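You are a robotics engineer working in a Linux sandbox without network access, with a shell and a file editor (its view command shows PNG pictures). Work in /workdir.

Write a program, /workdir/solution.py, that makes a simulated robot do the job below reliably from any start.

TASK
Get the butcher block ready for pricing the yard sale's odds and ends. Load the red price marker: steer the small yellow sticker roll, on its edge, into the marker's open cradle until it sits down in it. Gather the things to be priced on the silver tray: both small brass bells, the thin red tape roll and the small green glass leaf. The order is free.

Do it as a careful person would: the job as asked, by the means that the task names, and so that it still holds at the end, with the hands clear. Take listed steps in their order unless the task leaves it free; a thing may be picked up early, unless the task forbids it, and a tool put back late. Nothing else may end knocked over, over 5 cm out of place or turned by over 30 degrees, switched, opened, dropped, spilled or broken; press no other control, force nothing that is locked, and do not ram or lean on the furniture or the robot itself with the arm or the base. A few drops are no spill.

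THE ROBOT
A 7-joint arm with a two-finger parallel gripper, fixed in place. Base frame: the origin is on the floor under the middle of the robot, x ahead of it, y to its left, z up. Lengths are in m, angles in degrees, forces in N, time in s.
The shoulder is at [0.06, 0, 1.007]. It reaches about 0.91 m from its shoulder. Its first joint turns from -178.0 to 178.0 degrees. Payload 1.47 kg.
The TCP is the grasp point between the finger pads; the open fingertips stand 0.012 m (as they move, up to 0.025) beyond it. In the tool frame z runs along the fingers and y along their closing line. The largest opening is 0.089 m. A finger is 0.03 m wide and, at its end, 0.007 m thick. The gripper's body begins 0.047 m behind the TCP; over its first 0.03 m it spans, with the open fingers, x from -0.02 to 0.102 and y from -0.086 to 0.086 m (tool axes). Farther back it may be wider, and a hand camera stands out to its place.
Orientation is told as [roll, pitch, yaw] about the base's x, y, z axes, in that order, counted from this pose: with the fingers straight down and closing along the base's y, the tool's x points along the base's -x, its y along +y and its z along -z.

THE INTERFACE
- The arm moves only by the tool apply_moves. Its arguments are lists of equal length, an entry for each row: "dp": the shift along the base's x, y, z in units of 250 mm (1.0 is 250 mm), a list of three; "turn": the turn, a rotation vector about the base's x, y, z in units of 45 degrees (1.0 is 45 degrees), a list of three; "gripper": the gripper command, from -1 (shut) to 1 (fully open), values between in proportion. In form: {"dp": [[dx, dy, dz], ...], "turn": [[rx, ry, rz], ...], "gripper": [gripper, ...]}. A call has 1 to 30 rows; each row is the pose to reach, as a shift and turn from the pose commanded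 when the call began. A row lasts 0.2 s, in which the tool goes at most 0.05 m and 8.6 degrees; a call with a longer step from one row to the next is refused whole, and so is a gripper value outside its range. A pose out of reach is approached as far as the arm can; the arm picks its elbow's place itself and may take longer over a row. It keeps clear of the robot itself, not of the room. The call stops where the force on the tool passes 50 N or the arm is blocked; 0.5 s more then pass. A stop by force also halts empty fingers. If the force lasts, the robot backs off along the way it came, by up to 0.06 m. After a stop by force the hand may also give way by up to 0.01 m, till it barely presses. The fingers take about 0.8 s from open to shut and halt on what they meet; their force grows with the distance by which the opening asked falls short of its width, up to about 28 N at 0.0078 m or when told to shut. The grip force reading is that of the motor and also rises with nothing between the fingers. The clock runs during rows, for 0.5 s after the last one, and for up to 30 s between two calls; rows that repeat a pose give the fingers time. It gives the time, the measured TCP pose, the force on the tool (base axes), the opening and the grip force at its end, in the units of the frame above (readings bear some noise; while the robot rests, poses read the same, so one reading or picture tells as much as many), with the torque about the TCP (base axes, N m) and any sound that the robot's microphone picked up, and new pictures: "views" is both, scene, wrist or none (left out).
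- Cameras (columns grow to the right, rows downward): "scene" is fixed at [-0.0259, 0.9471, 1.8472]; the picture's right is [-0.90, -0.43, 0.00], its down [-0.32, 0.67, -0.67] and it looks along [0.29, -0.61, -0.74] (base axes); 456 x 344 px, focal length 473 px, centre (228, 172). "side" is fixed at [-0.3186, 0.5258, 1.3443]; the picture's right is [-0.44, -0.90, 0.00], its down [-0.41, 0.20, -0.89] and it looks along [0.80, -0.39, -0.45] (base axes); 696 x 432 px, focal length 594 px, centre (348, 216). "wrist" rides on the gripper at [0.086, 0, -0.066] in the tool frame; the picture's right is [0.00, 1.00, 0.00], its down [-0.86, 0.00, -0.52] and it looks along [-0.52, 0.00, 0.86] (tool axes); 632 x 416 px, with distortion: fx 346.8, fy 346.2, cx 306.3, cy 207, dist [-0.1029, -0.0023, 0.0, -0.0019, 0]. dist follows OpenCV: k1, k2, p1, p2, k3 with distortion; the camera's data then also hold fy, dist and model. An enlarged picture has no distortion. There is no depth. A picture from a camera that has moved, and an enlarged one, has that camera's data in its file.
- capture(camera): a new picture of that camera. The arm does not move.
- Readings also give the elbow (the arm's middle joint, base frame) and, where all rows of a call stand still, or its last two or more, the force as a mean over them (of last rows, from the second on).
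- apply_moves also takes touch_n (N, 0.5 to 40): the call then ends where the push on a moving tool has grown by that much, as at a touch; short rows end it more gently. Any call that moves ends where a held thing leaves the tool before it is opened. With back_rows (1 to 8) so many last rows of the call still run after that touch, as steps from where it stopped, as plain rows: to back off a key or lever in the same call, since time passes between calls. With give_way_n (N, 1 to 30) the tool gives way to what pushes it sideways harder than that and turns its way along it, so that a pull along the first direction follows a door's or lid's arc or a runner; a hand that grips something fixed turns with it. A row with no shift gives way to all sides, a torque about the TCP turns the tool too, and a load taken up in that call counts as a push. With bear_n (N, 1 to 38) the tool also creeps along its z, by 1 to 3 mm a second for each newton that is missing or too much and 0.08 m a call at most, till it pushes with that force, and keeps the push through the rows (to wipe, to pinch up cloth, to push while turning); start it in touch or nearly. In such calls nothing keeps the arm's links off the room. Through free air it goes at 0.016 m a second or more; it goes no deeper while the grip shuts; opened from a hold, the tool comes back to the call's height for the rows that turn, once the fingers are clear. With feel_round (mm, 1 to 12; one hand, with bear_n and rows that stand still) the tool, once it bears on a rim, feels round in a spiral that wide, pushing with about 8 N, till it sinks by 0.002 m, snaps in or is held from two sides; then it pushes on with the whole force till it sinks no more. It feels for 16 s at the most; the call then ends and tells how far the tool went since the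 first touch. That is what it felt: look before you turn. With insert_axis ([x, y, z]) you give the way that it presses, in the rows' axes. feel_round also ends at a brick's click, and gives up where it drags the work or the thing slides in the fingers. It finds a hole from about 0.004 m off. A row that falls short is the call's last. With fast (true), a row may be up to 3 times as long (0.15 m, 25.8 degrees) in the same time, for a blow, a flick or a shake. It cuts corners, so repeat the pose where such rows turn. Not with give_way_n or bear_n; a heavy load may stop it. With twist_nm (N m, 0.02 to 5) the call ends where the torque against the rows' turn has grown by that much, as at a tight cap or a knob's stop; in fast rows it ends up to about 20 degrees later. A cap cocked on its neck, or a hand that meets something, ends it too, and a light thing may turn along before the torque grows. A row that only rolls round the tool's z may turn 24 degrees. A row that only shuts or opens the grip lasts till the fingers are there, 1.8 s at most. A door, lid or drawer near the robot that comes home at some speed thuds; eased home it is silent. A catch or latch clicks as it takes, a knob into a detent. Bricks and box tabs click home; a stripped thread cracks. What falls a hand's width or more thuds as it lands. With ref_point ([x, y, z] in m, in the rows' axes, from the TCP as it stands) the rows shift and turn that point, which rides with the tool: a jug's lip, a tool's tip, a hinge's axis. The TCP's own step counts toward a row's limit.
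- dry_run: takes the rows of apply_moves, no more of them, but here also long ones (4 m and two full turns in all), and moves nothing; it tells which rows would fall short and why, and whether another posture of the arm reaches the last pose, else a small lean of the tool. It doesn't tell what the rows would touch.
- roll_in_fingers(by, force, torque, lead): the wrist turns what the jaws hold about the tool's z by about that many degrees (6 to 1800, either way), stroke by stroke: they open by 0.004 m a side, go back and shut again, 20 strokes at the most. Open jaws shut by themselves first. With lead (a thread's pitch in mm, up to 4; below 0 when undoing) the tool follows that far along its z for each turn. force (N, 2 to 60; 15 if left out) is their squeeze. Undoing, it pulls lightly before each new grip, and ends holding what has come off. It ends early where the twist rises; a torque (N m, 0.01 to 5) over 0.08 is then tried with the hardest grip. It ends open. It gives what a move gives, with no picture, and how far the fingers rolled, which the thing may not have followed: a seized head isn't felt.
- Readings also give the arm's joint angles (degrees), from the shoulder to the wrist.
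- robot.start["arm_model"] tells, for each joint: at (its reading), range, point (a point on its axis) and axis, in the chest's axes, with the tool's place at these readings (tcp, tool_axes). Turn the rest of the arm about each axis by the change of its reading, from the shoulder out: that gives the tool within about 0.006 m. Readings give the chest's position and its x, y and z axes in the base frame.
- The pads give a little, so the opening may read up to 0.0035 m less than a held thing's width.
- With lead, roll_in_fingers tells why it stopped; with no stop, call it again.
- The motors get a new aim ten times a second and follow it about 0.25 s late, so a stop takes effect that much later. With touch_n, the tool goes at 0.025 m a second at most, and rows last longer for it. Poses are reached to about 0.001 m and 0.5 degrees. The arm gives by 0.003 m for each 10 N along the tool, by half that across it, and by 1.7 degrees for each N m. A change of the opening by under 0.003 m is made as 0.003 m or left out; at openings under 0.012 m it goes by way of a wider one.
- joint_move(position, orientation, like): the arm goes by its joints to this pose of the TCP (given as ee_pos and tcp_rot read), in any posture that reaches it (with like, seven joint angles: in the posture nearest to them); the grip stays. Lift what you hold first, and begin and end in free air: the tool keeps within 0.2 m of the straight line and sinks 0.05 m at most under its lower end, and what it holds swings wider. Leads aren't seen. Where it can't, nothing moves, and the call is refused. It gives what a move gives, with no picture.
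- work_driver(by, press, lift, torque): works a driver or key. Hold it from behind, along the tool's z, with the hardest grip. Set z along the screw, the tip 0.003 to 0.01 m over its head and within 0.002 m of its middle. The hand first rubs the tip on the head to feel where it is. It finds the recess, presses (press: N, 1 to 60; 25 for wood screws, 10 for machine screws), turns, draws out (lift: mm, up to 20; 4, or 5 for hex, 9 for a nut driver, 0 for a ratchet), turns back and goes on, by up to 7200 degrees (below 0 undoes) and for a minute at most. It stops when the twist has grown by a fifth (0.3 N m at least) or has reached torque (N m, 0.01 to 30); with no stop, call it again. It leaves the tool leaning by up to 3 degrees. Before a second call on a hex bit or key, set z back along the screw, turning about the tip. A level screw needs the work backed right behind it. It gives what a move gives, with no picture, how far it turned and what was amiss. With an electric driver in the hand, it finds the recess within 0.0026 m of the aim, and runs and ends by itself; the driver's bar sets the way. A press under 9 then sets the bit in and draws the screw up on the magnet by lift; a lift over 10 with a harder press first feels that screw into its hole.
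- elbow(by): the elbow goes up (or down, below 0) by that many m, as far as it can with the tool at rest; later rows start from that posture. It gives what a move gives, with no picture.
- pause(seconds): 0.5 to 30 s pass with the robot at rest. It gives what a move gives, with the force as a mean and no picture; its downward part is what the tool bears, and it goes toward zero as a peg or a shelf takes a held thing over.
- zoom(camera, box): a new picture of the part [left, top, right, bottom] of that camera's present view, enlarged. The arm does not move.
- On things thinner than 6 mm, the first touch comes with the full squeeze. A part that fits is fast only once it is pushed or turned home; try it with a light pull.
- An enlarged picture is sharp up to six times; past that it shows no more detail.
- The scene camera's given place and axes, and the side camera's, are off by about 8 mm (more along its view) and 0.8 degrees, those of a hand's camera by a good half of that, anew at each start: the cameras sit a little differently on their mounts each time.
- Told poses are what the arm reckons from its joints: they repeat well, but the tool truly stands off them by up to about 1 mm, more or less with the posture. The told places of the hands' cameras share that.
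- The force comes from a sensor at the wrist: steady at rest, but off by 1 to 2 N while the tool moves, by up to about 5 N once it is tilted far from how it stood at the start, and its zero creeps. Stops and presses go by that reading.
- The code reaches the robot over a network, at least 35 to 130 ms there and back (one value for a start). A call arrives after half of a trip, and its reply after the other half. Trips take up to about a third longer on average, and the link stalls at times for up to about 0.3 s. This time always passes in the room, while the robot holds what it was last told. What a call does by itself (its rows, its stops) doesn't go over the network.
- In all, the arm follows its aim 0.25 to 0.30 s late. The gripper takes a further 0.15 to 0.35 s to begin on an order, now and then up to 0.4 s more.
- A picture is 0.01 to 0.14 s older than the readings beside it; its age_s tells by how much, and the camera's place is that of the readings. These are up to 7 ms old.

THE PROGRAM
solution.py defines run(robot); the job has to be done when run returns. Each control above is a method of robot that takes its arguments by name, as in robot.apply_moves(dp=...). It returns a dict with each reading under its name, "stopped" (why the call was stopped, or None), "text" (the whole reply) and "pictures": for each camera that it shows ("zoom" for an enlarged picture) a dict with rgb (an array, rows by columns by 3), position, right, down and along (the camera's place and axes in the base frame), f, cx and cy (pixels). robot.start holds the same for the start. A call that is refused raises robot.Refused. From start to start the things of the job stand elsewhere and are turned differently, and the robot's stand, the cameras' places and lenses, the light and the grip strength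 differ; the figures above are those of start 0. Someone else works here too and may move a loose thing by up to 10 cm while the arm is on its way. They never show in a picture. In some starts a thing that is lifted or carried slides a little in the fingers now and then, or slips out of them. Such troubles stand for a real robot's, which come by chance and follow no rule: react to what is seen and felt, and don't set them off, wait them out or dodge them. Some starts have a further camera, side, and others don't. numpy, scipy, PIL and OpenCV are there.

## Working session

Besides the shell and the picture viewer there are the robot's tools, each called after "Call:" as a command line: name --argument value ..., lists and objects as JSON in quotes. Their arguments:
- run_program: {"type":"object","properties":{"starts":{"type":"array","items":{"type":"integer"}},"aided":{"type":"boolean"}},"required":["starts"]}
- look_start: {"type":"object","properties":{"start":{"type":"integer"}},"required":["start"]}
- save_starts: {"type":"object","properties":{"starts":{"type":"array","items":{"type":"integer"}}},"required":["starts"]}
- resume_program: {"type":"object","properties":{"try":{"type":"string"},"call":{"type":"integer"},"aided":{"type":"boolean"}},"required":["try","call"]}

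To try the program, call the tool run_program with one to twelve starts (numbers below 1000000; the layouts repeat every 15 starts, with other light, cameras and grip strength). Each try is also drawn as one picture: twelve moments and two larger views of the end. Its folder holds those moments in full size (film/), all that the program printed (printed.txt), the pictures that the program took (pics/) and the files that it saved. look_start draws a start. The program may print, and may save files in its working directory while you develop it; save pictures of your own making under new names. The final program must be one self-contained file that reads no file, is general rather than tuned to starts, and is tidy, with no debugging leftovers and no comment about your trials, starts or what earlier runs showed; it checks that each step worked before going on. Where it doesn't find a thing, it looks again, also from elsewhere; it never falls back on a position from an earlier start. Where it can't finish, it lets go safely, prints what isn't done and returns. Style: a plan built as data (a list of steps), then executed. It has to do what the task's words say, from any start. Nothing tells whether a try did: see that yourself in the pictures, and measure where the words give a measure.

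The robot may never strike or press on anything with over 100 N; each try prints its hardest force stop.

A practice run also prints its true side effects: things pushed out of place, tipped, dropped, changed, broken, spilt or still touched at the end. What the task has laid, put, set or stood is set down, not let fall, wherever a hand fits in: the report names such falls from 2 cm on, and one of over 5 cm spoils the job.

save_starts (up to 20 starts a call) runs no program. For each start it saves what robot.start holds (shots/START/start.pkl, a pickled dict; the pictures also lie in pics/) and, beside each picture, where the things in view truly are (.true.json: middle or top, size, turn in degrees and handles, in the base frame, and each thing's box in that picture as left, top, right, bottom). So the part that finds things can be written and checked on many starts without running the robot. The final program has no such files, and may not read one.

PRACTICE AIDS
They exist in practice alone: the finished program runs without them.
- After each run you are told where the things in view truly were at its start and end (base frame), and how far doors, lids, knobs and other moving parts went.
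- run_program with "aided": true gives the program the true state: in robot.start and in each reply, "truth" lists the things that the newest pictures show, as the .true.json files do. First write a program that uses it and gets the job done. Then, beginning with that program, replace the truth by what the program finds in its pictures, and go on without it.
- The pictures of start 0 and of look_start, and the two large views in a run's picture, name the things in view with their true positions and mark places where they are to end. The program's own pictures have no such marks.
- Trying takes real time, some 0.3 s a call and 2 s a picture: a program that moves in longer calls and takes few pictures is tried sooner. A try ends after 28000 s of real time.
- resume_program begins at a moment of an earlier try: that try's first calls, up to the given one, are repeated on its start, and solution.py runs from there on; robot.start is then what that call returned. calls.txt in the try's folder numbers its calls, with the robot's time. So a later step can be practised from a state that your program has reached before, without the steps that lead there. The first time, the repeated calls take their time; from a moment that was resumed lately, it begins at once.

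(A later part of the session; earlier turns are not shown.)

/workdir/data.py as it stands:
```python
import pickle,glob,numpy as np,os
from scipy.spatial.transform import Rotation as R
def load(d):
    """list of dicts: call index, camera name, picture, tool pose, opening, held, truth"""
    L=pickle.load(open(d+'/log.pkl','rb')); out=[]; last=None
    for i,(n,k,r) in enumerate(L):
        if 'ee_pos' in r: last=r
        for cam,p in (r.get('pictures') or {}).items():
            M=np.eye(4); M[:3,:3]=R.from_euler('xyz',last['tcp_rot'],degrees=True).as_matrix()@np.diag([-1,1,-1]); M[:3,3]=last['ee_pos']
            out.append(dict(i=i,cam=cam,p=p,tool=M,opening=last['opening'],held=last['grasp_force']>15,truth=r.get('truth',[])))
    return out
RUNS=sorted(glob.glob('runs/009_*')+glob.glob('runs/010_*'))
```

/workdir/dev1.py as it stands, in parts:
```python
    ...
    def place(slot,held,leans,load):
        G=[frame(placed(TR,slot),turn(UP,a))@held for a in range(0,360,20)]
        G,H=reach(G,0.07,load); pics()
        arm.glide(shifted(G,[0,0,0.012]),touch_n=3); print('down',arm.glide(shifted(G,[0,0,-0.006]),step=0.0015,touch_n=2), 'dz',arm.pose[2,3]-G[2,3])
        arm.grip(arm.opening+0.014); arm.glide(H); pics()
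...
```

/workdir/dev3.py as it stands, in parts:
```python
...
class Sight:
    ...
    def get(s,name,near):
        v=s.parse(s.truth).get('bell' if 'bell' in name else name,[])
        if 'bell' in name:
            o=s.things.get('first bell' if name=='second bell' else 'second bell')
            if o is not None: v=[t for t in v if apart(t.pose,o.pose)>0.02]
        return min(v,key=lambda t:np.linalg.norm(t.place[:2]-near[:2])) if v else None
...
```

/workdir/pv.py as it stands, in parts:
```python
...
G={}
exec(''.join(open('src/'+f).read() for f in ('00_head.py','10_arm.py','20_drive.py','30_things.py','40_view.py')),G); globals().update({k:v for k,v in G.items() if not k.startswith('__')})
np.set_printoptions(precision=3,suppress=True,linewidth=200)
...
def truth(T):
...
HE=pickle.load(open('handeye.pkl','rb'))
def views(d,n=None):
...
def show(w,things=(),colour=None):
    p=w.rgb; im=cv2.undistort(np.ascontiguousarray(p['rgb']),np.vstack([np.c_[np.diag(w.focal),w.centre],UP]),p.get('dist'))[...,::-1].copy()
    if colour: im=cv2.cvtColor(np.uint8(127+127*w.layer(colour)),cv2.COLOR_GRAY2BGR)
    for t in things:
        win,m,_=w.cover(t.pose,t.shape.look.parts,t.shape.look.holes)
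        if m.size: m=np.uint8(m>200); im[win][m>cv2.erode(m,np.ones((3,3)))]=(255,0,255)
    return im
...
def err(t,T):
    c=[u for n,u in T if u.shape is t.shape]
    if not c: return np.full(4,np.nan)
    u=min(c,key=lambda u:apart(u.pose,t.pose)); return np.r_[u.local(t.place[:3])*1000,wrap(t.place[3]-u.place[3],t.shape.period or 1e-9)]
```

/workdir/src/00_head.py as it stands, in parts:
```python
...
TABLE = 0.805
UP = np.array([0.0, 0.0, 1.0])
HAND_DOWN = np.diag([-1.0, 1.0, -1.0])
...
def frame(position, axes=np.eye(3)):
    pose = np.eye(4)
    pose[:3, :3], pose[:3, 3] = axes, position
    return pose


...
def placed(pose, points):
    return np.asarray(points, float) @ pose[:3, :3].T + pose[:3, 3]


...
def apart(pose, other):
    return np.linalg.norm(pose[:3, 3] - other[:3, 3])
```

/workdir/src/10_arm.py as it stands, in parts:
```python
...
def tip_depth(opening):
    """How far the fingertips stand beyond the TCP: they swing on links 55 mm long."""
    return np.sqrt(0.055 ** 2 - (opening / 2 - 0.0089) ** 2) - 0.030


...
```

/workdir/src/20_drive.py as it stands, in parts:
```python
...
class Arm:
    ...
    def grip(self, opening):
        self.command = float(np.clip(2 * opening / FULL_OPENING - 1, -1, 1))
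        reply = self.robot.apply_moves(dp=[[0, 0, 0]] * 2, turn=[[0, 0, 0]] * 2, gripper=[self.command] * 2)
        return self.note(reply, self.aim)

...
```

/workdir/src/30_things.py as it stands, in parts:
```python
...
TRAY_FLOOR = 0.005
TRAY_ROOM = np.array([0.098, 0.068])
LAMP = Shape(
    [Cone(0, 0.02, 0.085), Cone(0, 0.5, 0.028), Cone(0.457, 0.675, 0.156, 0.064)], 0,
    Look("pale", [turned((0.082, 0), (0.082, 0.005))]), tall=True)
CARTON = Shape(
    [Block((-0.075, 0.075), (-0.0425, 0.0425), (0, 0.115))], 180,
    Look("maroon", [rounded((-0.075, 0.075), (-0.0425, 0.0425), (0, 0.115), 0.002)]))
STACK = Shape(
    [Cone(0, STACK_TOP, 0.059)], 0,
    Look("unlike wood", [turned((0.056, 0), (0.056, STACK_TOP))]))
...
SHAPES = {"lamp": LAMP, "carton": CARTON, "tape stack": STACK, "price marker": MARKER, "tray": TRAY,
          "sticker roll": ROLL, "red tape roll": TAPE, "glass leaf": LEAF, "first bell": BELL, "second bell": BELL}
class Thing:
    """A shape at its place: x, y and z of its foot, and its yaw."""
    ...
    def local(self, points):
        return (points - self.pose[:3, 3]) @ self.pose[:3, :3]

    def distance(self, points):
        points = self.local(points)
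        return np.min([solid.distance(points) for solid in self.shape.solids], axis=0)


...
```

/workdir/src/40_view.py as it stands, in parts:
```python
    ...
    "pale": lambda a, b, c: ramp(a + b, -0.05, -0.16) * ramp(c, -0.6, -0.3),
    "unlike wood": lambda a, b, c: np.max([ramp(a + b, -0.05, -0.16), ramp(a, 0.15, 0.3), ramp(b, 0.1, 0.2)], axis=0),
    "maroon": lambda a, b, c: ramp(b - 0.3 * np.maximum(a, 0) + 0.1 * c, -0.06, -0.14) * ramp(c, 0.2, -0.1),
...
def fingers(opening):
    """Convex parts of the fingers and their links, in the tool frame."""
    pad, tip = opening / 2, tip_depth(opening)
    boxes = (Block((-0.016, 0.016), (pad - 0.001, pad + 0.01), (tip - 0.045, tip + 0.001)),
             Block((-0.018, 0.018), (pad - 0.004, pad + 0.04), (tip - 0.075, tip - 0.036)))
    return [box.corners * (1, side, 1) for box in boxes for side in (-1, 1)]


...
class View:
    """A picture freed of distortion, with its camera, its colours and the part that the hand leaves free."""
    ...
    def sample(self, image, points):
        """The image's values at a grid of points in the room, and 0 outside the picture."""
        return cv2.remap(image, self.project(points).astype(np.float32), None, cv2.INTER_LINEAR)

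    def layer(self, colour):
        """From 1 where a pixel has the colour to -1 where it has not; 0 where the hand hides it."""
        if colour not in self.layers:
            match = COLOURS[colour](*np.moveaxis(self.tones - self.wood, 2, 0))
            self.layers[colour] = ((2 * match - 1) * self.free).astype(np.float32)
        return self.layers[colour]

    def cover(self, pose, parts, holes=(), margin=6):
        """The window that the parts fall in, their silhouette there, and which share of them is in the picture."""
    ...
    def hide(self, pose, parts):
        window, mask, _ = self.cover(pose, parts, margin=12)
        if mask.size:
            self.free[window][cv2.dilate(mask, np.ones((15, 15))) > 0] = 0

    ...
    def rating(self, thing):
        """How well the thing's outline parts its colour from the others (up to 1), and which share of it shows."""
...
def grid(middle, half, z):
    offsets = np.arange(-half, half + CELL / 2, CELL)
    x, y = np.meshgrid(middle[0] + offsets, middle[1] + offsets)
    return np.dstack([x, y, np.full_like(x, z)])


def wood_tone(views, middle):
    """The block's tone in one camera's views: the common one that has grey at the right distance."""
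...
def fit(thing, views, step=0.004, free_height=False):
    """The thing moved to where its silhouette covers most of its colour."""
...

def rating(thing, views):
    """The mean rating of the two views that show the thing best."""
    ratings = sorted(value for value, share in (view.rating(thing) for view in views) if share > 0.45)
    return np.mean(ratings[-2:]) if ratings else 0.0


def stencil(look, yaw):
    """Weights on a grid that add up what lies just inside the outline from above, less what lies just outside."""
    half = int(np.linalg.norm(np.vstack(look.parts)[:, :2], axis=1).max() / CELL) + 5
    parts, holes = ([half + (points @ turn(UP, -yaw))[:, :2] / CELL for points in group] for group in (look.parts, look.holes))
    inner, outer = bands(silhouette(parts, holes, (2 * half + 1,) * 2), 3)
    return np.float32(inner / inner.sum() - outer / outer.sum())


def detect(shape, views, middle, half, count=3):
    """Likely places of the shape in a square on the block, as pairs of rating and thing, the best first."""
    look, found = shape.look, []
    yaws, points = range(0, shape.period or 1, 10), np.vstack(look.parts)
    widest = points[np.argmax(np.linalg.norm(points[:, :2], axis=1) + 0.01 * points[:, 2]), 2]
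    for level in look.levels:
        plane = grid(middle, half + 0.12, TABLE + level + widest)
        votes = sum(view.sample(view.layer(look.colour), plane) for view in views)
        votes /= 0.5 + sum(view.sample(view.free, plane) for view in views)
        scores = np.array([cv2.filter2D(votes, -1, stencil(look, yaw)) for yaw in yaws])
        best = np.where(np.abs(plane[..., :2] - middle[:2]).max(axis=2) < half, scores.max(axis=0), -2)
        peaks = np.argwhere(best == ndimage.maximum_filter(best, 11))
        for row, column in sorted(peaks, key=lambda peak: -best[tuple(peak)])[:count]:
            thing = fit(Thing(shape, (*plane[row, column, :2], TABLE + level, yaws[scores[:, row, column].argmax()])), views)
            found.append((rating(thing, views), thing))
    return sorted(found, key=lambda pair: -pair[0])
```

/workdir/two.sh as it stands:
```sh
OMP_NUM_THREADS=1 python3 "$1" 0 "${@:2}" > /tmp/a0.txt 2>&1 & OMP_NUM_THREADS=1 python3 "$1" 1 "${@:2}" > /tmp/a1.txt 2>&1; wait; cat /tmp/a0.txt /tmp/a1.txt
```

View /workdir/v/a.png

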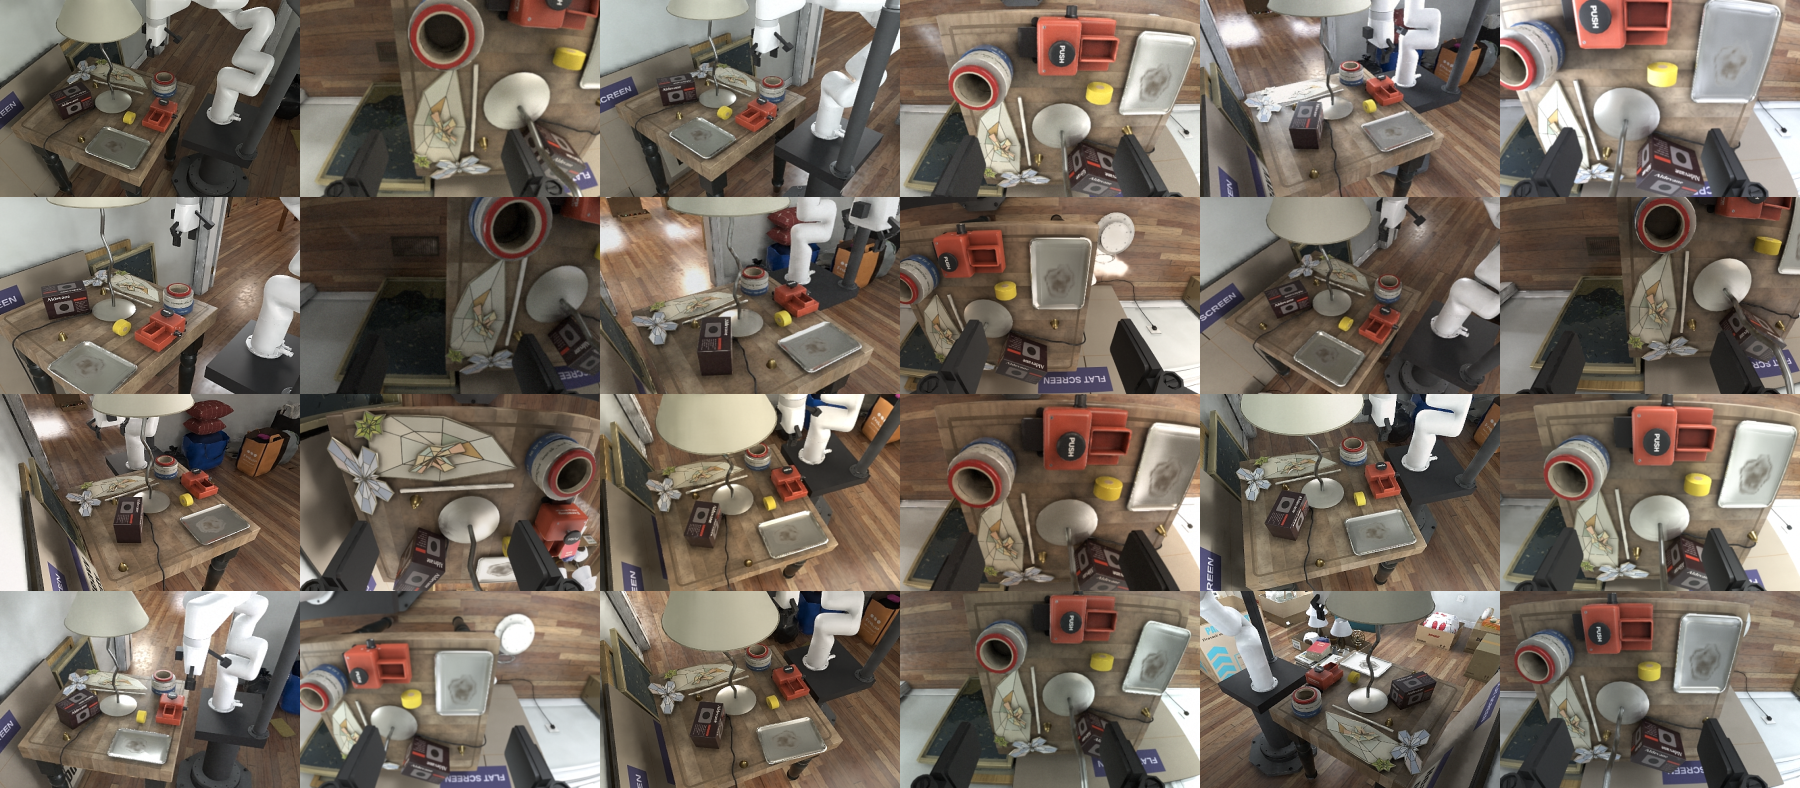

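```bash
cd /workdir && cat > t18.py <<'E'
from pv import *
S=pickle.load(open('starts.pkl','rb'))
for n,s,T in S[int(sys.argv[1])::2]:
    lamp=[t for k,t in truth(T) if k=='lamp'][0]
    V={c:View(p) for c,p in s['pictures'].items()}
    tool=frame(s['ee_pos'],Rotation.from_euler('xyz',s['tcp_rot'],degrees=True).as_matrix()@HAND_DOWN)
    V['wrist'].hide(tool,fingers(s['opening']))
    c=V['scene'].camera; mid=c[:3,3]+c[:3,2]*(TABLE-c[2,3])/c[2,2]
    line='%s mid %s '%(n,(mid-lamp.place[:3])[:2].round(2))
    for k,w in V.items():
        w.wood=wood_tone([w],mid); F=detect(LAMP,[w],mid,0.45,4)
        ok=[f for f in F if apart(f[1].pose,lamp.pose)<0.06]; bad=[f[0] for f in F if apart(f[1].pose,lamp.pose)>=0.06]
        line+='| %s %s %s/%.2f '%(k[:2],w.wood[:2].round(2),'%.2f %dmm'%(ok[0][0],1000*apart(ok[0][1].pose,lamp.pose)) if ok else 'MISS',max(bad+[0]))
    print(line)
E
bash two.sh t18.py
```

```text
s0 mid [-0.14 -0.08] | sc [0.13 0.22] 0.74 4mm/0.40 | wr [0.13 0.2 ] 0.87 1mm/0.21 | si [0.12 0.2 ] 0.64 8mm/0.32 
s2 mid [-0.1  -0.03] | sc [0.11 0.11] MISS/0.27 | wr [0.1  0.12] 0.81 1mm/0.27 | si [0.11 0.11] 0.44 24mm/0.34 
s4 mid [-0.14 -0.14] | sc [0.14 0.17] 0.58 12mm/0.31 | wr [0.19 0.22] 0.90 4mm/0.33 | si [0.13 0.2 ] 0.36 29mm/0.33 
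s6 mid [-0.07  0.04] | sc [0.17 0.2 ] 0.55 15mm/0.23 | wr [0.15 0.18] 0.80 5mm/0.52 | si [0.16 0.19] 0.37 11mm/0.35 
s8 mid [-0.1  0. ] | sc [0.11 0.18] 0.74 24mm/0.34 | wr [0.09 0.16] 0.82 9mm/0.31 | si [0.08 0.14] 0.84 15mm/0.36 
s10 mid [-0.08 -0.03] | sc [0.16 0.23] 0.79 9mm/0.31 | wr [0.1  0.19] 0.83 0mm/0.36 | si [0.12 0.22] 0.45 51mm/0.30 
s12 mid [-0.16 -0.  ] | sc [0.15 0.25] 0.79 9mm/0.34 | wr [0.18 0.26] 0.84 6mm/0.30 | si [0.16 0.25] MISS/0.31 
s14 mid [-0.01 -0.18] | sc [0.05 0.13] 0.35 6mm/0.31 | wr [0.12 0.19] 0.79 3mm/0.47 | si [0.03 0.12] MISS/0.19 
18 mid [-0.15  0.06] | sc [0.09 0.15] 0.69 22mm/0.43 | wr [0.09 0.14] 0.83 0mm/0.27 | si [0.11 0.17] 0.25 15mm/0.28 
29 mid [-0.11 -0.01] | sc [0.1  0.18] 0.68 28mm/0.32 | wr [0.08 0.15] 0.88 4mm/0.33 | si [0.13 0.15] 0.58 24mm/0.37 
31 mid [-0.14 -0.05] | sc [0.12 0.16] 0.72 11mm/0.25 | wr [0.14 0.15] 0.86 7mm/0.18 | si [0.16 0.15] 0.43 12mm/0.30 
35 mid [ 0.09 -0.06] | sc [0.1  0.15] 0.77 19mm/0.32 | wr [0.14 0.17] 0.77 4mm/0.39 | si [0.12 0.15] 0.30 14mm/0.40 
37 mid [0.08 0.26] | sc [0.1  0.14] 0.58 17mm/0.32 | wr [0.12 0.19] 0.82 8mm/0.32 | si [0.13 0.17] 0.25 48mm/0.30 
40 mid [-0.09 -0.02] | sc [0.11 0.2 ] 0.74 17mm/0.30 | wr [0.13 0.22] 0.77 3mm/0.37 | si [0.11 0.22] 0.45 38mm/0.29 
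42 mid [-0.03 -0.13] | sc [0.12 0.16] 0.63 7mm/0.28 | wr [0.11 0.18] 0.80 8mm/0.42 | si [0.1  0.18] 0.49 37mm/0.32 
51 mid [-0.06 -0.09] | sc [0.11 0.16] 0.83 7mm/0.33 | wr [0.1  0.13] 0.84 4mm/0.33 | si [0.29 0.25] 0.48 3mm/0.37 
s1 mid [-0.08 -0.1 ] | sc [0.12 0.19] 0.65 27mm/0.30 | wr [0.13 0.17] 0.81 4mm/0.32 | si [0.14 0.19] 0.31 2mm/0.35 
s3 mid [-0.04 -0.16] | sc [0.14 0.18] 0.57 7mm/0.35 | wr [0.13 0.18] 0.79 13mm/0.35 | si [0.08 0.15] 0.29 28mm/0.30 
s5 mid [-0.06 -0.08] | sc [0.16 0.19] 0.84 14mm/0.35 | wr [0.15 0.18] 0.81 9mm/0.08 | si [0.16 0.19] 0.28 20mm/0.35 
s7 mid [-0.09 -0.03] | sc [0.18 0.26] 0.74 17mm/0.28 | wr [0.21 0.24] 0.71 4mm/0.25 | si [0.14 0.22] 0.43 5mm/0.33 
s9 mid [-0.1  -0.13] | sc [0.09 0.1 ] 0.33 14mm/0.36 | wr [0.11 0.17] 0.84 1mm/0.30 | si [0.15 0.21] 0.57 13mm/0.34 
s11 mid [-0.11  0.03] | sc [0.08 0.11] 0.72 21mm/0.45 | wr [0.09 0.15] 0.88 11mm/0.39 | si [0.17 0.2 ] 0.53 8mm/0.36 
s13 mid [ 0.03 -0.2 ] | sc [0.03 0.12] MISS/0.18 | wr [0.15 0.23] 0.79 7mm/0.22 | si [0.09 0.13] MISS/0.40 
17 mid [-0.06 -0.1 ] | sc [0.07 0.13] 0.61 9mm/0.38 | wr [0.04 0.14] 0.81 7mm/0.31 | si [0.07 0.15] 0.38 12mm/0.34 
24 mid [-0.1  -0.05] | sc [0.11 0.12] 0.70 22mm/0.31 | wr [0.08 0.12] 0.82 3mm/0.27 | si [0.07 0.12] 0.32 28mm/0.34 
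30 mid [-0.11 -0.09] | sc [0.13 0.23] 0.62 28mm/0.26 | wr [0.18 0.25] 0.80 7mm/0.29 | si [0.15 0.23] 0.47 8mm/0.35 
34 mid [-0.1  -0.11] | sc [0.12 0.17] 0.64 7mm/0.28 | wr [0.12 0.2 ] 0.76 15mm/0.32 | si [0.11 0.16] 0.37 18mm/0.31 
36 mid [-0.07 -0.05] | sc [0.11 0.17] 0.60 24mm/0.33 | wr [0.13 0.17] 0.71 4mm/0.23 | si [0.11 0.17] 0.29 9mm/0.34 
38 mid [-0.17 -0.06] | sc [0.17 0.12] 0.37 11mm/0.27 | wr [0.06 0.1 ] 0.84 2mm/0.11 | si [0.08 0.11] 0.36 13mm/0.29 
41 mid [-0.1  -0.05] | sc [0.16 0.25] 0.65 6mm/0.28 | wr [0.18 0.25] 0.85 5mm/0.41 | si [0.2  0.25] 0.46 10mm/0.33 
43 mid [-0.1  -0.03] | sc [0.08 0.13] 0.76 15mm/0.29 | wr [0.13 0.17] 0.80 6mm/0.37 | si [0.04 0.11] 0.40 26mm/0.25 
```

```bash
cd /workdir && python3 - <<'E'
s=open('src/40_view.py').read()
a=s.index('def rating(thing, views):'); b=s.index('def stencil')
s=s[:a]+s[b:]
s=s.replace('''    """Likely places of the shape in a square on the block, as pairs of rating and thing, the best first."""''','''    """The shape at its likeliest places within a square on the block."""''')
s=s.replace('''            thing = fit(Thing(shape, (*plane[row, column, :2], TABLE + level, yaws[scores[:, row, column].argmax()])), views)
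            found.append((rating(thing, views), thing))
    return sorted(found, key=lambda pair: -pair[0])
''','''            place = (*plane[row, column, :2], TABLE + level, yaws[scores[:, row, column].argmax()])
            found.append(fit(Thing(shape, place), views))
    return found


class Mount:
    """How the hand camera truly sits, found from how the room's details shift between its pictures."""

    SPREAD = np.array([0.004, 0.004, 0.008, 0.007, 0.007, 0.007])

    def __init__(self):
        self.error, self.pictures, self.pairs = np.zeros(6), [], []

    def correction(self, error):
        error = error * self.SPREAD
        return frame(error[:3], Rotation.from_rotvec(error[3:]).as_matrix())

    def misses(self, error, pairs):
        """How far the two rays to each detail are from meeting, in thousandths of a radian."""
        correction, misses = self.correction(error), []
        for told, rays in pairs:
            cameras = told @ correction
            rays = rays @ cameras[:, :3, :3].transpose(0, 2, 1)
            normals = np.cross(cameras[1, :3, 3] - cameras[0, :3, 3], rays)
            misses.append(1000 * (normals[0] * rays[1]).sum(axis=1) / np.linalg.norm(normals, axis=(0, 2)))
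        return np.concatenate([*misses, 5 * error])

    def learn(self, view):
        """Take a new view in; returns the correction for the told camera poses."""
        points, marks = cv2.SIFT_create(1200, contrastThreshold=0.02).detectAndCompute(view.grey, np.uint8(view.free))
        if len(points) > 20:
            rays = np.c_[(cv2.KeyPoint_convert(points) - 0.25 - view.centre) / view.focal, np.ones(len(points))]
            for told, old_rays, old_marks in self.pictures[:8]:
                matches = [best for best, second in cv2.BFMatcher().knnMatch(marks, old_marks, k=2)
                           if best.distance < 0.75 * second.distance]
                if len(matches) > 8 and apart(told, view.told) > 0.03:
                    pair = np.array([view.told, told]), np.stack([(rays[m.queryIdx], old_rays[m.trainIdx]) for m in matches], 1)
                    self.pairs.append((pair[0], pair[1][:, np.abs(self.misses(self.error, [pair])[:-6]) < 35]))
            self.pictures.append((view.told, rays, marks))
        for scale in (9, 3, 1.5):
            self.error = optimize.least_squares(self.misses, self.error, loss="cauchy", f_scale=scale,
                                                args=(self.pairs,), xtol=1e-4).x
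        return self.correction(self.error)


''')
open('src/40_view.py','w').write(s)
E
cat > t19.py <<'E'
from pv import *
for d in RUNS[int(sys.argv[1])::2]:
    V,lamp=views(d); m=Mount(); line=d[-2:]+' %s '%(HE[d][:3]*1000).round().astype(int); t0=time.time()
    ref=frame(HE[d][:3],Rotation.from_rotvec(HE[d][3:]).as_matrix())
    for i,w in enumerate(V):
        C=m.learn(w)
        if i in (1,2,4,6,9,len(V)-1): line+='| %d %s '%(i+1,str(((placed(C,[0,0,.17])-placed(ref,[0,0,.17]))*1000).round(1)).replace('  ',' '))
    print(line,'%.0fs'%(time.time()-t0))
E
bash two.sh t19.py
```

```text
17 [1 4 6] | 2 [ 3.7 -3. -5.6] | 3 [-0.7 0.6 -5.1] | 5 [ 0.7 0.2 -0.2] | 7 [ 0.7 0.2 -0.4] | 10 [ 0.4 -0.  0. ] | 36 [ 0.2 0. -0.4]  41s
24 [-2  4  9] | 2 [-2. -4.2 -8.4] | 3 [ 1.4 0.7 -6.2] | 5 [ 0.6 -0.4 3.3] | 7 [ 0.4 -0.5 2.5] | 10 [ 0.5 -0.5 1.6] | 34 [-0.1 -0.2 0.1]  55s
30 [-1  4 -4] | 2 [ 4.7 -5.  4.2] | 3 [ 5.5 -0.4 5.3] | 5 [ 0.7 -0.4 1. ] | 7 [ 0.5 -0.4 1.3] | 10 [ 0.2 -0.3 1.3] | 21 [-0. -0.1 0. ]  13s
34 [-3  3 10] | 2 [-2.1 -1.7 -9.8] | 3 [-1.8 0. -5.2] | 5 [ 0.3 -0.5 -0.7] | 7 [ 0.1 -0.3 0.2] | 10 [0. 0. 0.3] | 21 [ 0.2 -0.2 -0.1]  12s
36 [-1 -2 -7] | 2 [0.7 0.6 7.1] | 3 [ 0.4 0.6 -0.1] | 5 [ 0.1 0.4 -0.5] | 7 [ 0.  0.2 -0.6] | 10 [ 0.1 0.3 -0.6] | 20 [-0.  0.2 -0.4]  9s
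38 [2 0 2] | 2 [-0.7 0.4 -1.8] | 3 [-0.7 -0. -2.2] | 5 [-0.5 -1. -0.1] | 7 [-0.4 -1.  0. ] | 10 [-0.3 -0.3 -0. ] | 22 [-0.1 -0.1 -0.2]  11s
41 [ 2  4 -1] | 2 [-2.6 -4.  1.2] | 3 [-0.5 -0.3 1.8] | 5 [ 0.1 -0.1 0.2] | 7 [ 0.2 -0. -0.2] | 10 [ 0.2 -0. -0.2] | 22 [ 0.1 -0. -0.1]  12s
43 [ 0 -2  2] | 2 [ 0.6 1.3 -2.1] | 3 [-0.  0.4 -1.8] | 5 [ 0.1 -0.  0. ] | 7 [-0. -0.3 -0.2] | 10 [ 0.1 -0.2 -0.4] | 21 [-0.1 -0.1 0.2]  7s
18 [ 0 -2  0] | 2 [-0.  1.4 -0.1] | 3 [-0.2 1.3 -1. ] | 5 [-0. -0.5 2.3] | 7 [-0. -0.4 1.4] | 10 [-0. -0.4 0.8] | 36 [-0.1 0.2 0. ]  29s
29 [-2 -2  3] | 2 [ 0.3 2.1 -2.8] | 3 [ 0.4 1.5 -2.2] | 5 [ 0.7 0.2 -4.2] | 7 [ 0.4 0.3 -2.4] | 10 [ 0.2 -0.1 -0.5] | 34 [-0.1 -0.2 -0.5]  32s
31 [ -4  -2 -11] | 2 [ 0.1 1.4 11.1] | 3 [ 2.6 -0.4 8.8] | 5 [-0.  0.4 0.4] | 7 [0.1 0.4 0.1] | 10 [-0. -0.1 0.1] | 21 [0.1 0.1 0.1]  13s
35 [  0   6 -11] | 2 [ 0.2 -1.4 10.8] | 3 [-0.7 -1.6 9.9] | 5 [ 0. -0. -0.1] | 7 [-0.1 -0.  0. ] | 10 [-0.1 -0. -0.3] | 21 [0. 0. 0.1]  13s
37 [2 5 7] | 2 [-1.4 -2.7 -6.6] | 3 [-1.3 -0.8 7.2] | 5 [-0.1 0.3 2.2] | 7 [-0.1 0.2 1.6] | 10 [-0. 0. 1.] | 21 [ 0. -0.1 0.1]  18s
40 [  3  -1 -15] | 2 [-2.5 -5.3 15.4] | 3 [-3.1 -2.6 14.5] | 5 [0.6 0.3 1.2] | 7 [0.5 0.2 1.4] | 10 [0.5 0.2 1.2] | 21 [-0.1 0.1 -0.1]  10s
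42 [1 2 0] | 2 [-1.2 5.9 0.5] | 3 [-0.3 0.2 1. ] | 5 [-0.6 -0.2 1. ] | 7 [-0.6 -0.1 1.2] | 10 [-0.3 -0.3 0.7] | 21 [ 0. -0.2 0.7]  13s
51 [ 1 -4  4] | 2 [ 2.  1.9 -4.2] | 3 [-0.3 2.3 -3.7] | 5 [-0.1 0.6 -0.6] | 7 [-0.1 0.4 -1. ] | 10 [-0.1 0.3 -1.3] | 20 [ 0.1 0.3 -0.7]  8s
```

```bash
cd /workdir && sed -i 's/for told, old_rays, old_marks in self.pictures\[:8\]:/for told, old_rays, old_marks in self.pictures:/' src/40_view.py && cat > src/45_sight.py <<'E'
# ---------------------------------------------------------------- what is where

SURE = 0.42
SHOWN = 0.4
BLOCK_HALF = 0.32
MOVED_HALF = 0.13


def blocked(points, eyes, things):
    """Whether one of the things stands between a point and its eye."""
    line = points + np.linspace(0.08, 1, 30)[:, None, None] * (eyes - points)
    return np.min([thing.distance(line) for thing in things] + [np.ones(line.shape[:2])], axis=(0, 1)) < 0


class Sight:
    """The things' places, kept up to date from the hand camera's pictures."""

    def __init__(self, robot, arm):
        self.robot, self.arm, self.mount = robot, arm, Mount()
        self.things, self.support, self.missing = {}, {}, {}
        self.views, self.ground = [], []
        self.correction, self.wood = np.eye(4), np.zeros(3)

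    def others(self, name):
        return [thing for other, thing in self.things.items() if other != name]

    def hand_view(self, picture):
        view = View(picture)
        view.hide(self.arm.pose, fingers(self.arm.opening))
        return view

    def add(self, view):
        """Keep a view; the first ones also tell the camera's true seat and the tone of the wood."""
        self.views.append(view)
        if len(self.views) <= 10:
            self.correction = self.mount.learn(view)
        if len(self.views) <= 5:
            self.wood = wood_tone(self.views, self.things["lamp"].place)
        for view in self.views:
            view.camera = view.told @ self.correction
            view.wood, view.layers = self.wood, {}

    def snap(self, held=None):
        """Take a picture, leaving out the held thing; returns the names of those that are not where they were."""
        view = self.hand_view(self.robot.capture(camera="wrist")["pictures"]["wrist"])
        if held:
            view.hide(self.things[held].pose, self.things[held].shape.look.parts)
        self.add(view)
        return [name for name in list(self.things) if name != held and not self.track(name)]

    def set(self, name, thing, views=()):
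        self.things[name], self.support[name] = thing, list(views)[-5:]
        self.missing.pop(name, None)
        self.ground += list(placed(thing.pose, 0.9 * np.vstack(thing.shape.look.parts)[::5])[:, :2])

    def lose(self, name, point):
        self.things.pop(name, None)
        self.missing[name] = point, len(self.views)

    def ratings(self, name, thing, views):
        """The thing's rating in each of the views that should show enough of it."""
        points = np.vstack(thing.shape.look.parts)
        points = placed(thing.pose, points[points[:, 2] >= points[:, 2].mean()][::3] + 0.005 * UP)
        ratings = {}
        for view in views:
            rating, share = view.rating(thing)
            if share > SHOWN and share * (1 - blocked(points, view.camera[:3, 3], self.others(name)).mean()) > SHOWN:
                ratings[view] = rating
        return ratings

    def find(self, name, views, middle, half):
        """Look for the thing in a square on the block; tells whether it was found."""
        shape, found = SHAPES[name], []
        for thing in detect(shape, views, middle, half):
            ratings = self.ratings(name, thing, views)
            twins = [other for other in self.others(name) if other.shape is shape and apart(other.pose, thing.pose) < 0.022]
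            if ratings and not twins:
                found.append((np.mean(sorted(ratings.values())[-2:]), thing, [view for view in ratings if ratings[view] > SURE]))
        rating, thing, views = max(found, key=lambda entry: entry[0], default=(0, None, ()))
        if rating > SURE:
            self.set(name, fit(self.settled(thing), views), views)
        return rating > SURE

    def settled(self, thing):
        """The thing, raised to the tray's floor if it stands there."""
        tray = self.things.get("tray")
        if tray and thing.shape.grip and thing.place[2] < TABLE + 0.01 and (np.abs(tray.local(thing.place[:3])[:2]) < TRAY_ROOM).all():
            return Thing(thing.shape, (*thing.place[:2], TABLE + TRAY_FLOOR, thing.place[3]))
        return thing

    def track(self, name):
        """Bring a thing up to date from the newest view; False if that should show it and does not."""
        before, view = self.things[name], self.views[-1]
        if not self.ratings(name, before, [view]):
            return True
        now = fit(before, [view])
        rating = view.rating(now)[0]
        if rating < SURE or apart(now.pose, before.pose) > 0.012 and rating > view.rating(before)[0] + 0.15:
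            return self.find(name, [view], before.place, MOVED_HALF)
        support = [old for old in self.support[name] if old.rating(now)[0] > old.rating(before)[0] - 0.25] + [view]
        self.set(name, fit(before, support), support)
        return True

    def find_lamp(self, pictures):
        """Find the lamp's foot in pictures of all cameras, since the arm cannot move without knowing it."""
        hand = self.hand_view(pictures["wrist"])
        views = [View(picture) for camera, picture in pictures.items() if camera != "wrist"]
        eye, line = views[0].camera[:3, 3], views[0].camera[:3, 2]
        middle, found = eye + line * (TABLE - eye[2]) / line[2], []
        for view in [hand, *views]:
            view.wood = wood_tone([view], middle)
            for thing in detect(LAMP, [view], middle, 0.45):
                rating, share = view.rating(thing)
                if share > SHOWN and rating > 0.3:
                    found.append((view, thing, rating - 0.3))
        groups = [[entry for entry in found if apart(entry[1].pose, thing.pose) < 0.05] for _, thing, _ in found]
        group = max(groups, key=lambda entries: sum(entry[2] for entry in entries), default=[])
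        if sum(entry[2] for entry in group) < 0.3:
            return False
        weights = [vote / apart(view.camera, thing.pose) ** 2 for view, thing, vote in group]
        self.set("lamp", Thing(LAMP, np.average([thing.place for _, thing, _ in group], axis=0, weights=weights)))
        self.add(hand)
        return True

    def find_all(self):
        """Look for everything anew in all the views so far."""
        for name in SHAPES.keys() - {"lamp"}:
            self.things.pop(name, None)
        self.ground = []
        lamp = self.things["lamp"].place
        for name, shape in SHAPES.items():
            if not self.find(name, self.views, lamp, 0.04 if shape is LAMP else BLOCK_HALF - 0.04 * (shape is CARTON)):
                self.missing[name] = None, 0

    def least_seen(self, views, middle, half):
        """The point of a square on the block round which the views have shown least."""
        points = grid(middle, half, TABLE + 0.02)[::6, ::6]
        seen = np.zeros(points.shape[:2])
        for view in views:
            hidden = blocked(points.reshape(-1, 3), view.camera[:3, 3], self.things.values()).reshape(seen.shape)
            seen += view.sample(view.free, points) * ~hidden
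        on_block = np.abs(points[..., :2] - self.things["lamp"].place[:2]).max(axis=2) < BLOCK_HALF - 0.03
        open_ground = np.min([thing.distance(points) for thing in self.things.values()], axis=0) > 0
        wanted = ndimage.gaussian_filter(0.25 ** seen * (on_block & open_ground), 2.5, mode="constant")
        return points[np.unravel_index(wanted.argmax(), seen.shape)]

    def clutter(self, name, goals):
        """For each grasp, whether the fingertips would come down on something other than the bare block."""
        thing = self.things[name]
        opening, views = thing.shape.grip.opening, self.support[name]
        tips = [(x, side * (opening / 2 + out), tip_depth(opening))
                for x in (-0.016, -0.008, 0, 0.008, 0.016) for out in (-0.002, 0.004, 0.01) for side in (-1, 1)]
        points = np.array([placed(goal, tips) for goal in goals])
        low, points[..., 2] = points[..., 2] < thing.place[2] + 0.01, thing.place[2] + 0.004
        votes = sum((view.sample(view.layer("unlike wood"), points) for view in views), np.zeros(low.shape))
        return (low & (votes > 0.5 * len(views))).any(axis=1)


E
sed -i "s/'40_view.py'))/'40_view.py','45_sight.py'))/" pv.py
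cat > t20.py <<'E'
# replay of recorded wrist pictures through Sight
from pv import *
class A: pass
class R:
    def capture(s,camera): return {'pictures':{'wrist':s.p}}
def nearest(t,T): 
    c=[(n,u) for n,u in T if u.shape is t.shape]; return min(c,key=lambda x:apart(x[1].pose,t.pose))[1] if c else None
runs=RUNS[int(sys.argv[1])::2] if sys.argv[1] in '01' else [r for r in RUNS if r.endswith('start'+sys.argv[1])]
for d in runs:
    L=load(d); W=[v for v in L if v['cam']=='wrist']; arm=A(); rob=R(); s=Sight(rob,arm); t0=time.time(); line=d[-2:]; held=None
    for i,v in enumerate(W):
        arm.pose,arm.opening,rob.p=v['tool'],v['opening'],v['p']; T=truth(v['truth'])
        if i==0:
            assert s.find_lamp({x['cam']:x['p'] for x in L if x['i']==0}); continue
        was=held; held=None
        if v['held']:
            c=[(n,t) for n,t in T if t.shape.grip and np.linalg.norm(t.place[:3]-v['tool'][:3,3])<0.06]
            if c:
                t=min(c,key=lambda x:apart(x[1].pose,v['tool']))[1]; held=was or min([n for n in s.things if s.things[n].shape is t.shape],key=lambda n:apart(s.things[n].pose,last)); s.things[held]=Thing(t.shape,t.place)
        if was and not held:
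            t=nearest(s.things[was],T); s.set(was,Thing(t.shape,t.place+[.003,-.002,0,2*(t.shape.period>0)]))
        gone=s.snap(held); last=v['tool']
        if i<=4: s.find_all()
        if i==4: line+=' missing%s'%list(s.missing)
        if i>=4:
            if gone: line+=' GONE#%d%s'%(v['i'],gone)
            for n,t in s.things.items():
                if n==held: continue
                e=err(t,T); near=np.linalg.norm(t.place[:2]-v['tool'][:2,3])<0.06 and v['tool'][2,3]-t.place[2]<0.17
                lim=(2.0,2.5) if near and t.shape not in (STACK,LAMP,CARTON) else (6,4)
                if np.linalg.norm(e[:2])>lim[0] or abs(e[3])>lim[1] or abs(e[2])>3: line+=' #%d%s:%s%s'%(v['i'],'N'*int(near),n.split()[-1][:4]+n[0],str(e.round().astype(int)).replace('  ',' '))
    print(line[:900],'%.0fs'%(time.time()-t0),flush=True)
E
bash two.sh t20.py
```

```text
17 missing[] #25:bells[5 4 0 0] #35:bells[5 4 0 0] #41N:rolls[0 6 0 0] #41:bells[5 4 0 0] GONE#46['tape stack'] #46:lampl[ 4 -7 0 0] #46:bells[5 4 0 0] GONE#48['tape stack'] #48:lampl[ 4 -8 0 0] #48:rolls[ 3 -8 0 2] #48:bells[5 4 0 0] #50:cartc[ 9 0 0 -1] #50:bells[5 4 0 0] #52:bells[5 4 0 0] #55:bells[5 4 0 0] GONE#59['tape stack'] #59:lampl[ 4 -8 0 0] #59:rolls[ 3 -9 0 3] #59:bells[5 4 0 0] GONE#61['tape stack'] #61:lampl[ 4 -8 0 0] #61:rolls[ 3 -10  0  2] #61:bells[5 4 0 0] #63:cartc[-12 -33  0 -86] #63:bells[5 4 0 0] #65:bells[5 4 0 0] #68:bells[5 4 0 0] GONE#72['tape stack'] #72:lampl[ 7 -8 0 0] #72:rolls[ 4 -11  0  2] #72:bells[5 4 0 0] GONE#74['tape stack'] #74:lampl[ 6 -8 0 0] #74:rolls[ 4 -11  0  2] #74:bells[5 4 0 0] #76:cartc[-11 -32  0 -86] #76:bells[5 4 0 0] #78:bells[5 4 0 0] #81:bells[5 4 0 0] #88:cartc[-11 -32  0 -86] #98:cartc[-11 -32  0 -86] #104:cartc[-11 -32  0 -86] G 38s
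24 missing[] #27:stact[2 6 0 0] #36:stact[2 6 0 0] #42:stact[2 6 0 0] #42N:rolls[2 2 0 0] #45:stact[2 6 0 0] #45N:markp[2 1 0 0] #45N:rolls[2 2 0 0] #52:stact[2 6 0 0] #52N:markp[2 1 0 0] #58:stact[2 6 0 0] #58N:markp[2 1 0 0] #58N:rolls[2 2 0 1] GONE#63['tape stack'] #63:lampl[ 6 -7 0 0] #63:rolls[ 6 -8 0 5] #63:rollr[0 9 0 0] GONE#65['tape stack'] #65:lampl[ 6 -7 0 0] #65:rolls[ 5 -8 0 4] #65:rollr[0 8 0 0] #68:cartc[ 7 -1 0 -3] GONE#78['tape stack'] #78:lampl[ 5 -7 0 0] #78:rolls[ 6 -8 0 4] #78:rollr[0 8 0 0] GONE#80['tape stack'] #80:lampl[ 6 -7 0 0] #80:rolls[ 6 -8 0 4] #80:rollr[0 8 0 0] GONE#108['first bell'] #108N:bellf[ 3 -2 0 0] #119:lampl[0 7 0 0] #133:lampl[0 7 0 0] #139:lampl[0 7 0 0] #147:lampl[0 7 0 0] #147N:rollr[2 0 0 0] #157:lampl[0 7 0 0] #163:lampl[0 7 0 0] #172:lampl[0 7 0 0] #172N:leafg[ 2 -1 0 0] #186:lampl[0 7 0 0] #192:lampl[0 7 0 0] #195:lampl[-4 7 0 0] #195:rol 36s
30 missing[] GONE#19['carton'] #69:lampl[-11  5  0  0] #83:lampl[-11  5  0  0] #89:lampl[-11  5  0  0] #89N:bellf[0 3 0 0] GONE#96['sticker roll'] #96:lampl[-1 15 0 0] #105:lampl[-1 15 0 0] #111:lampl[-1 15 0 0] #121:lampl[-1 15 0 0] #137:lampl[-1 15 0 0] #143:lampl[-1 15 0 0] #143N:leafg[-2 -1 0 0] GONE#146['first bell', 'second bell'] 29s
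34 missing[] #24:trayt[-15 -1  0  0] #32:trayt[-15 -1  0  0] GONE#70['lamp'] GONE#142['first bell', 'second bell'] 28s
Traceback (most recent call last):
  File "/workdir/t20.py", line 19, in <module>
    t=min(c,key=lambda x:apart(x[1].pose,v['tool']))[1]; held=was or min([n for n in s.things if s.things[n].shape is t.shape],key=lambda n:apart(s.things[n].pose,last)); s.things[held]=Thing(t.shape,t.place)
                                                                     ~~~^^^^^^^^^^^^^^^^^^^^^^^^^^^^^^^^^^^^^^^^^^^^^^^^^^^^^^^^^^^^^^^^^^^^^^^^^^^^^^^^^^^^^^^^^^^^^^^^^
ValueError: min() iterable argument is empty
18 missing['tape stack'] #31N:rolls[ 0 -32 -59 -75] GONE#59['red tape roll'] #59:lampl[ 3 -7 0 0] #59:rolls[ 5 -9 0 8] #61:lampl[ 3 -7 0 0] #61:rolls[ 5 -10  1  7] #61:rollr[-2 8 0 0] #64:rolls[ 5 -10  1  7] #67:rolls[ 5 -10  1  7] #70:rolls[ 5 -10  1  7] GONE#74['sticker roll', 'red tape roll'] #74:lampl[ 3 -7 0 0] #74:rolls[ 5 -10  1  7] GONE#76['red tape roll'] #76:lampl[ 3 -7 0 0] #76:rolls[ 5 -10  1  7] #79:rolls[ 5 -10  1  7] #82:rolls[ 5 -10  1  7] #85:rolls[ 5 -10  1  7] #90:rolls[ 5 -10  1  7] #97:rolls[ 5 -10  1  7] #104:rolls[ 5 -10  1  7] #113:lampl[-7 10 0 0] #113:rolls[ 5 -10  1  7] #126:lampl[-7 10 0 0] #126:rolls[ 5 -10  1  7] #133:lampl[-7 10 0 0] #133:rolls[ 5 -10  1  7] #140:lampl[-7 10 0 0] #140:rolls[ 5 -10  1  7] #147:lampl[-7 10 0 0] #147:rolls[ 5 -10  1  7] #157:lampl[-7 10 0 0] #157:rolls[ 5 -10  1  7] #167:lampl[-7 10 0 0] #167:rolls[ 5 -10  1  7] #173:lampl[-7  36s
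29 missing[] GONE#60['tape stack'] #60:lampl[ 7 -8 0 0] #60:rolls[ 5 -13  0  3] GONE#62['tape stack'] #62:lampl[ 8 -9 0 0] #62:rolls[ 5 -14  0  2] GONE#73['tape stack'] #73:lampl[ 8 -10  0  0] #73:rolls[ 5 -13  1  2] GONE#75['tape stack'] #75:lampl[ 8 -10  0  0] #75:rolls[ 5 -13  1  2] #77:cartc[ 7 1 0 -2] #88:cartc[ 7 1 0 -2] #88N:bells[ 1 -2 0 0] #99:cartc[ 7 1 0 -2] GONE#105['second bell'] #105:cartc[ 7 1 0 -2] #105N:bells[ 3 -2 0 0] #114:cartc[ 7 1 0 -2] #128:cartc[ 7 1 0 -2] #128N:trayt[ 2 -1 0 0] #128N:bells[ 3 -2 0 0] #134:cartc[ 7 1 0 -2] #134N:bells[ 3 -2 0 0] #150:cartc[ 7 1 0 -2] #156:cartc[ 7 1 0 -2] #163:cartc[ 7 1 0 -2] GONE#175['first bell'] #175:cartc[ 7 1 0 -2] GONE#181['first bell'] #181:cartc[ 7 1 0 -2] #181N:leafg[3 0 0 0] #184:cartc[ 7 1 0 -2] 36s
31 missing[] #27:trayt[-14  1  0  0] #35:trayt[-14  1  0  0] #41N:rolls[0 3 0 0] #72:lampl[-5 5 0 0] #87:lampl[-5 5 0 0] #93:lampl[-5 5 0 0] #99:lampl[-5 5 0 0] #109:lampl[-5 5 0 0] #115:lampl[-5 5 0 0] #125:lampl[-5 5 0 0] #138:lampl[-5 5 0 0] #144:lampl[-5 5 0 0] GONE#147['first bell'] 28s
35 missing[] #76:lampl[-5 6 0 0] #89:lampl[-5 6 0 0] #95:lampl[-5 6 0 0] GONE#101['sticker roll'] #101:lampl[-4 7 0 0] #111:lampl[-4 7 0 0] #117:lampl[-4 7 0 0] #127:lampl[-4 7 0 0] #142:lampl[-4 7 0 0] #148:lampl[-4 7 0 0] GONE#151['first bell', 'second bell'] 30s
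37 missing[] GONE#48['lamp'] #86N:trayt[-2 0 0 0] #86N:bells[-2 0 0 0] GONE#147['first bell'] 29s
40 missing[] GONE#18['carton'] GONE#39['tape stack'] #39N:rolls[1 1 0 0] GONE#46['lamp'] #46N:bells[ 3 -3 0 0] #54:lampl[ 6 -22  0  0] GONE#60['second bell'] #60:lampl[ 7 -21  0  0] #60N:bells[ 3 -2 0 0] #71:lampl[ 7 -21  0  0] #71N:bellf[ 2 -1 0 0] #85:lampl[ 7 -21  0  0] #85N:trayt[ 0 2 0 -1] #85N:bells[0 3 0 0] #92:lampl[ 7 -21  0  0] #92N:bells[1 2 0 0] GONE#98['lamp'] #98:lampl[ 7 -21  0  0] GONE#108['tray'] #108:lampl[ 7 -21  0  0] #114:lampl[ 7 -21  0  0] #114:trayt[-28 32  0 -90] #122:lampl[ 7 -21  0  0] #122:trayt[-28 32  0 -90] GONE#136['first bell'] #136:lampl[ 7 -21  0  0] #136:trayt[-28 32  0 -90] #136:bells[ 3 -2 -5 0] GONE#142['first bell'] #142:lampl[ 7 -21  0  0] #142:trayt[-28 32  0 -90] #142N:leafg[-2 -2 0 0] #142:bells[ 3 -2 -5 0] GONE#145['first bell', 'second bell'] #145:bells[ 3 -2 -5 0] 28s
42 missing[] GONE#23['tray'] #38N:rolls[0 2 0 1] #68:lampl[-6 5 0 0] #82:lampl[-6 5 0 0] #88:lampl[-6 5 0 0] #94:lampl[-6 5 0 0] GONE#103['first bell'] #103:lampl[-6 5 0 0] GONE#109['first bell'] #109:lampl[-6 5 0 0] #109N:trayt[-2 1 0 0] #117:lampl[-6 5 0 0] #117N:leafg[-2 -1 0 0] #135:lampl[-6 5 0 0] #135N:trayt[-2 1 0 0] #141:lampl[-6 5 0 0] #141N:trayt[-2 1 0 0] GONE#144['first bell', 'second bell'] 27s
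51 missing['second bell'] #35N:markp[0 2 0 1] #161N:trayt[ 0 2 0 -1] #161N:leafg[-2 1 0 0] 23s
```

```bash
cd /workdir && cat > t21.py <<'E'
from pv import *
# crops: args run:call:name
tiles=[]; C={}
for a in sys.argv[1:]:
    k,i,name=a.split(':'); d=[r for r in RUNS if r.endswith('start'+k)][0]
    if d not in C: C={d:views(d)[0]}
    w=[w for w in C[d] if w.i==int(i)][0]
    for n,t in w.truth:
        if name not in n: continue
        win,m,_=w.cover(t.pose,t.shape.look.parts,margin=20)
        if not m.size: continue
        for c in (None,t.shape.look.colour):
            im=show(w,[t] if c else [],c)[win]; s=180/max(im.shape[:2]); im=cv2.resize(im,None,fx=s,fy=s); o=np.zeros((182,182,3),np.uint8); o[:im.shape[0],:im.shape[1]]=im
            if c: cv2.putText(o,'%s:%s %.2f %.2f'%(k,i,*w.rating(t)),(2,175),0,0.5,(0,200,255),2)
            tiles.append(o)
while len(tiles)%8: tiles.append(0*tiles[0])
cv2.imwrite('v/a.png',np.vstack([np.hstack(tiles[j:j+8]) for j in range(0,len(tiles),8)]))
E
python3 t21.py 30:146:bell 34:142:bell 40:60:bell 40:46:bell 29:105:bell 42:103:bell 17:41:sticker 18:31:sticker 31:41:sticker 42:38:sticker
```

```text
(no output)
```

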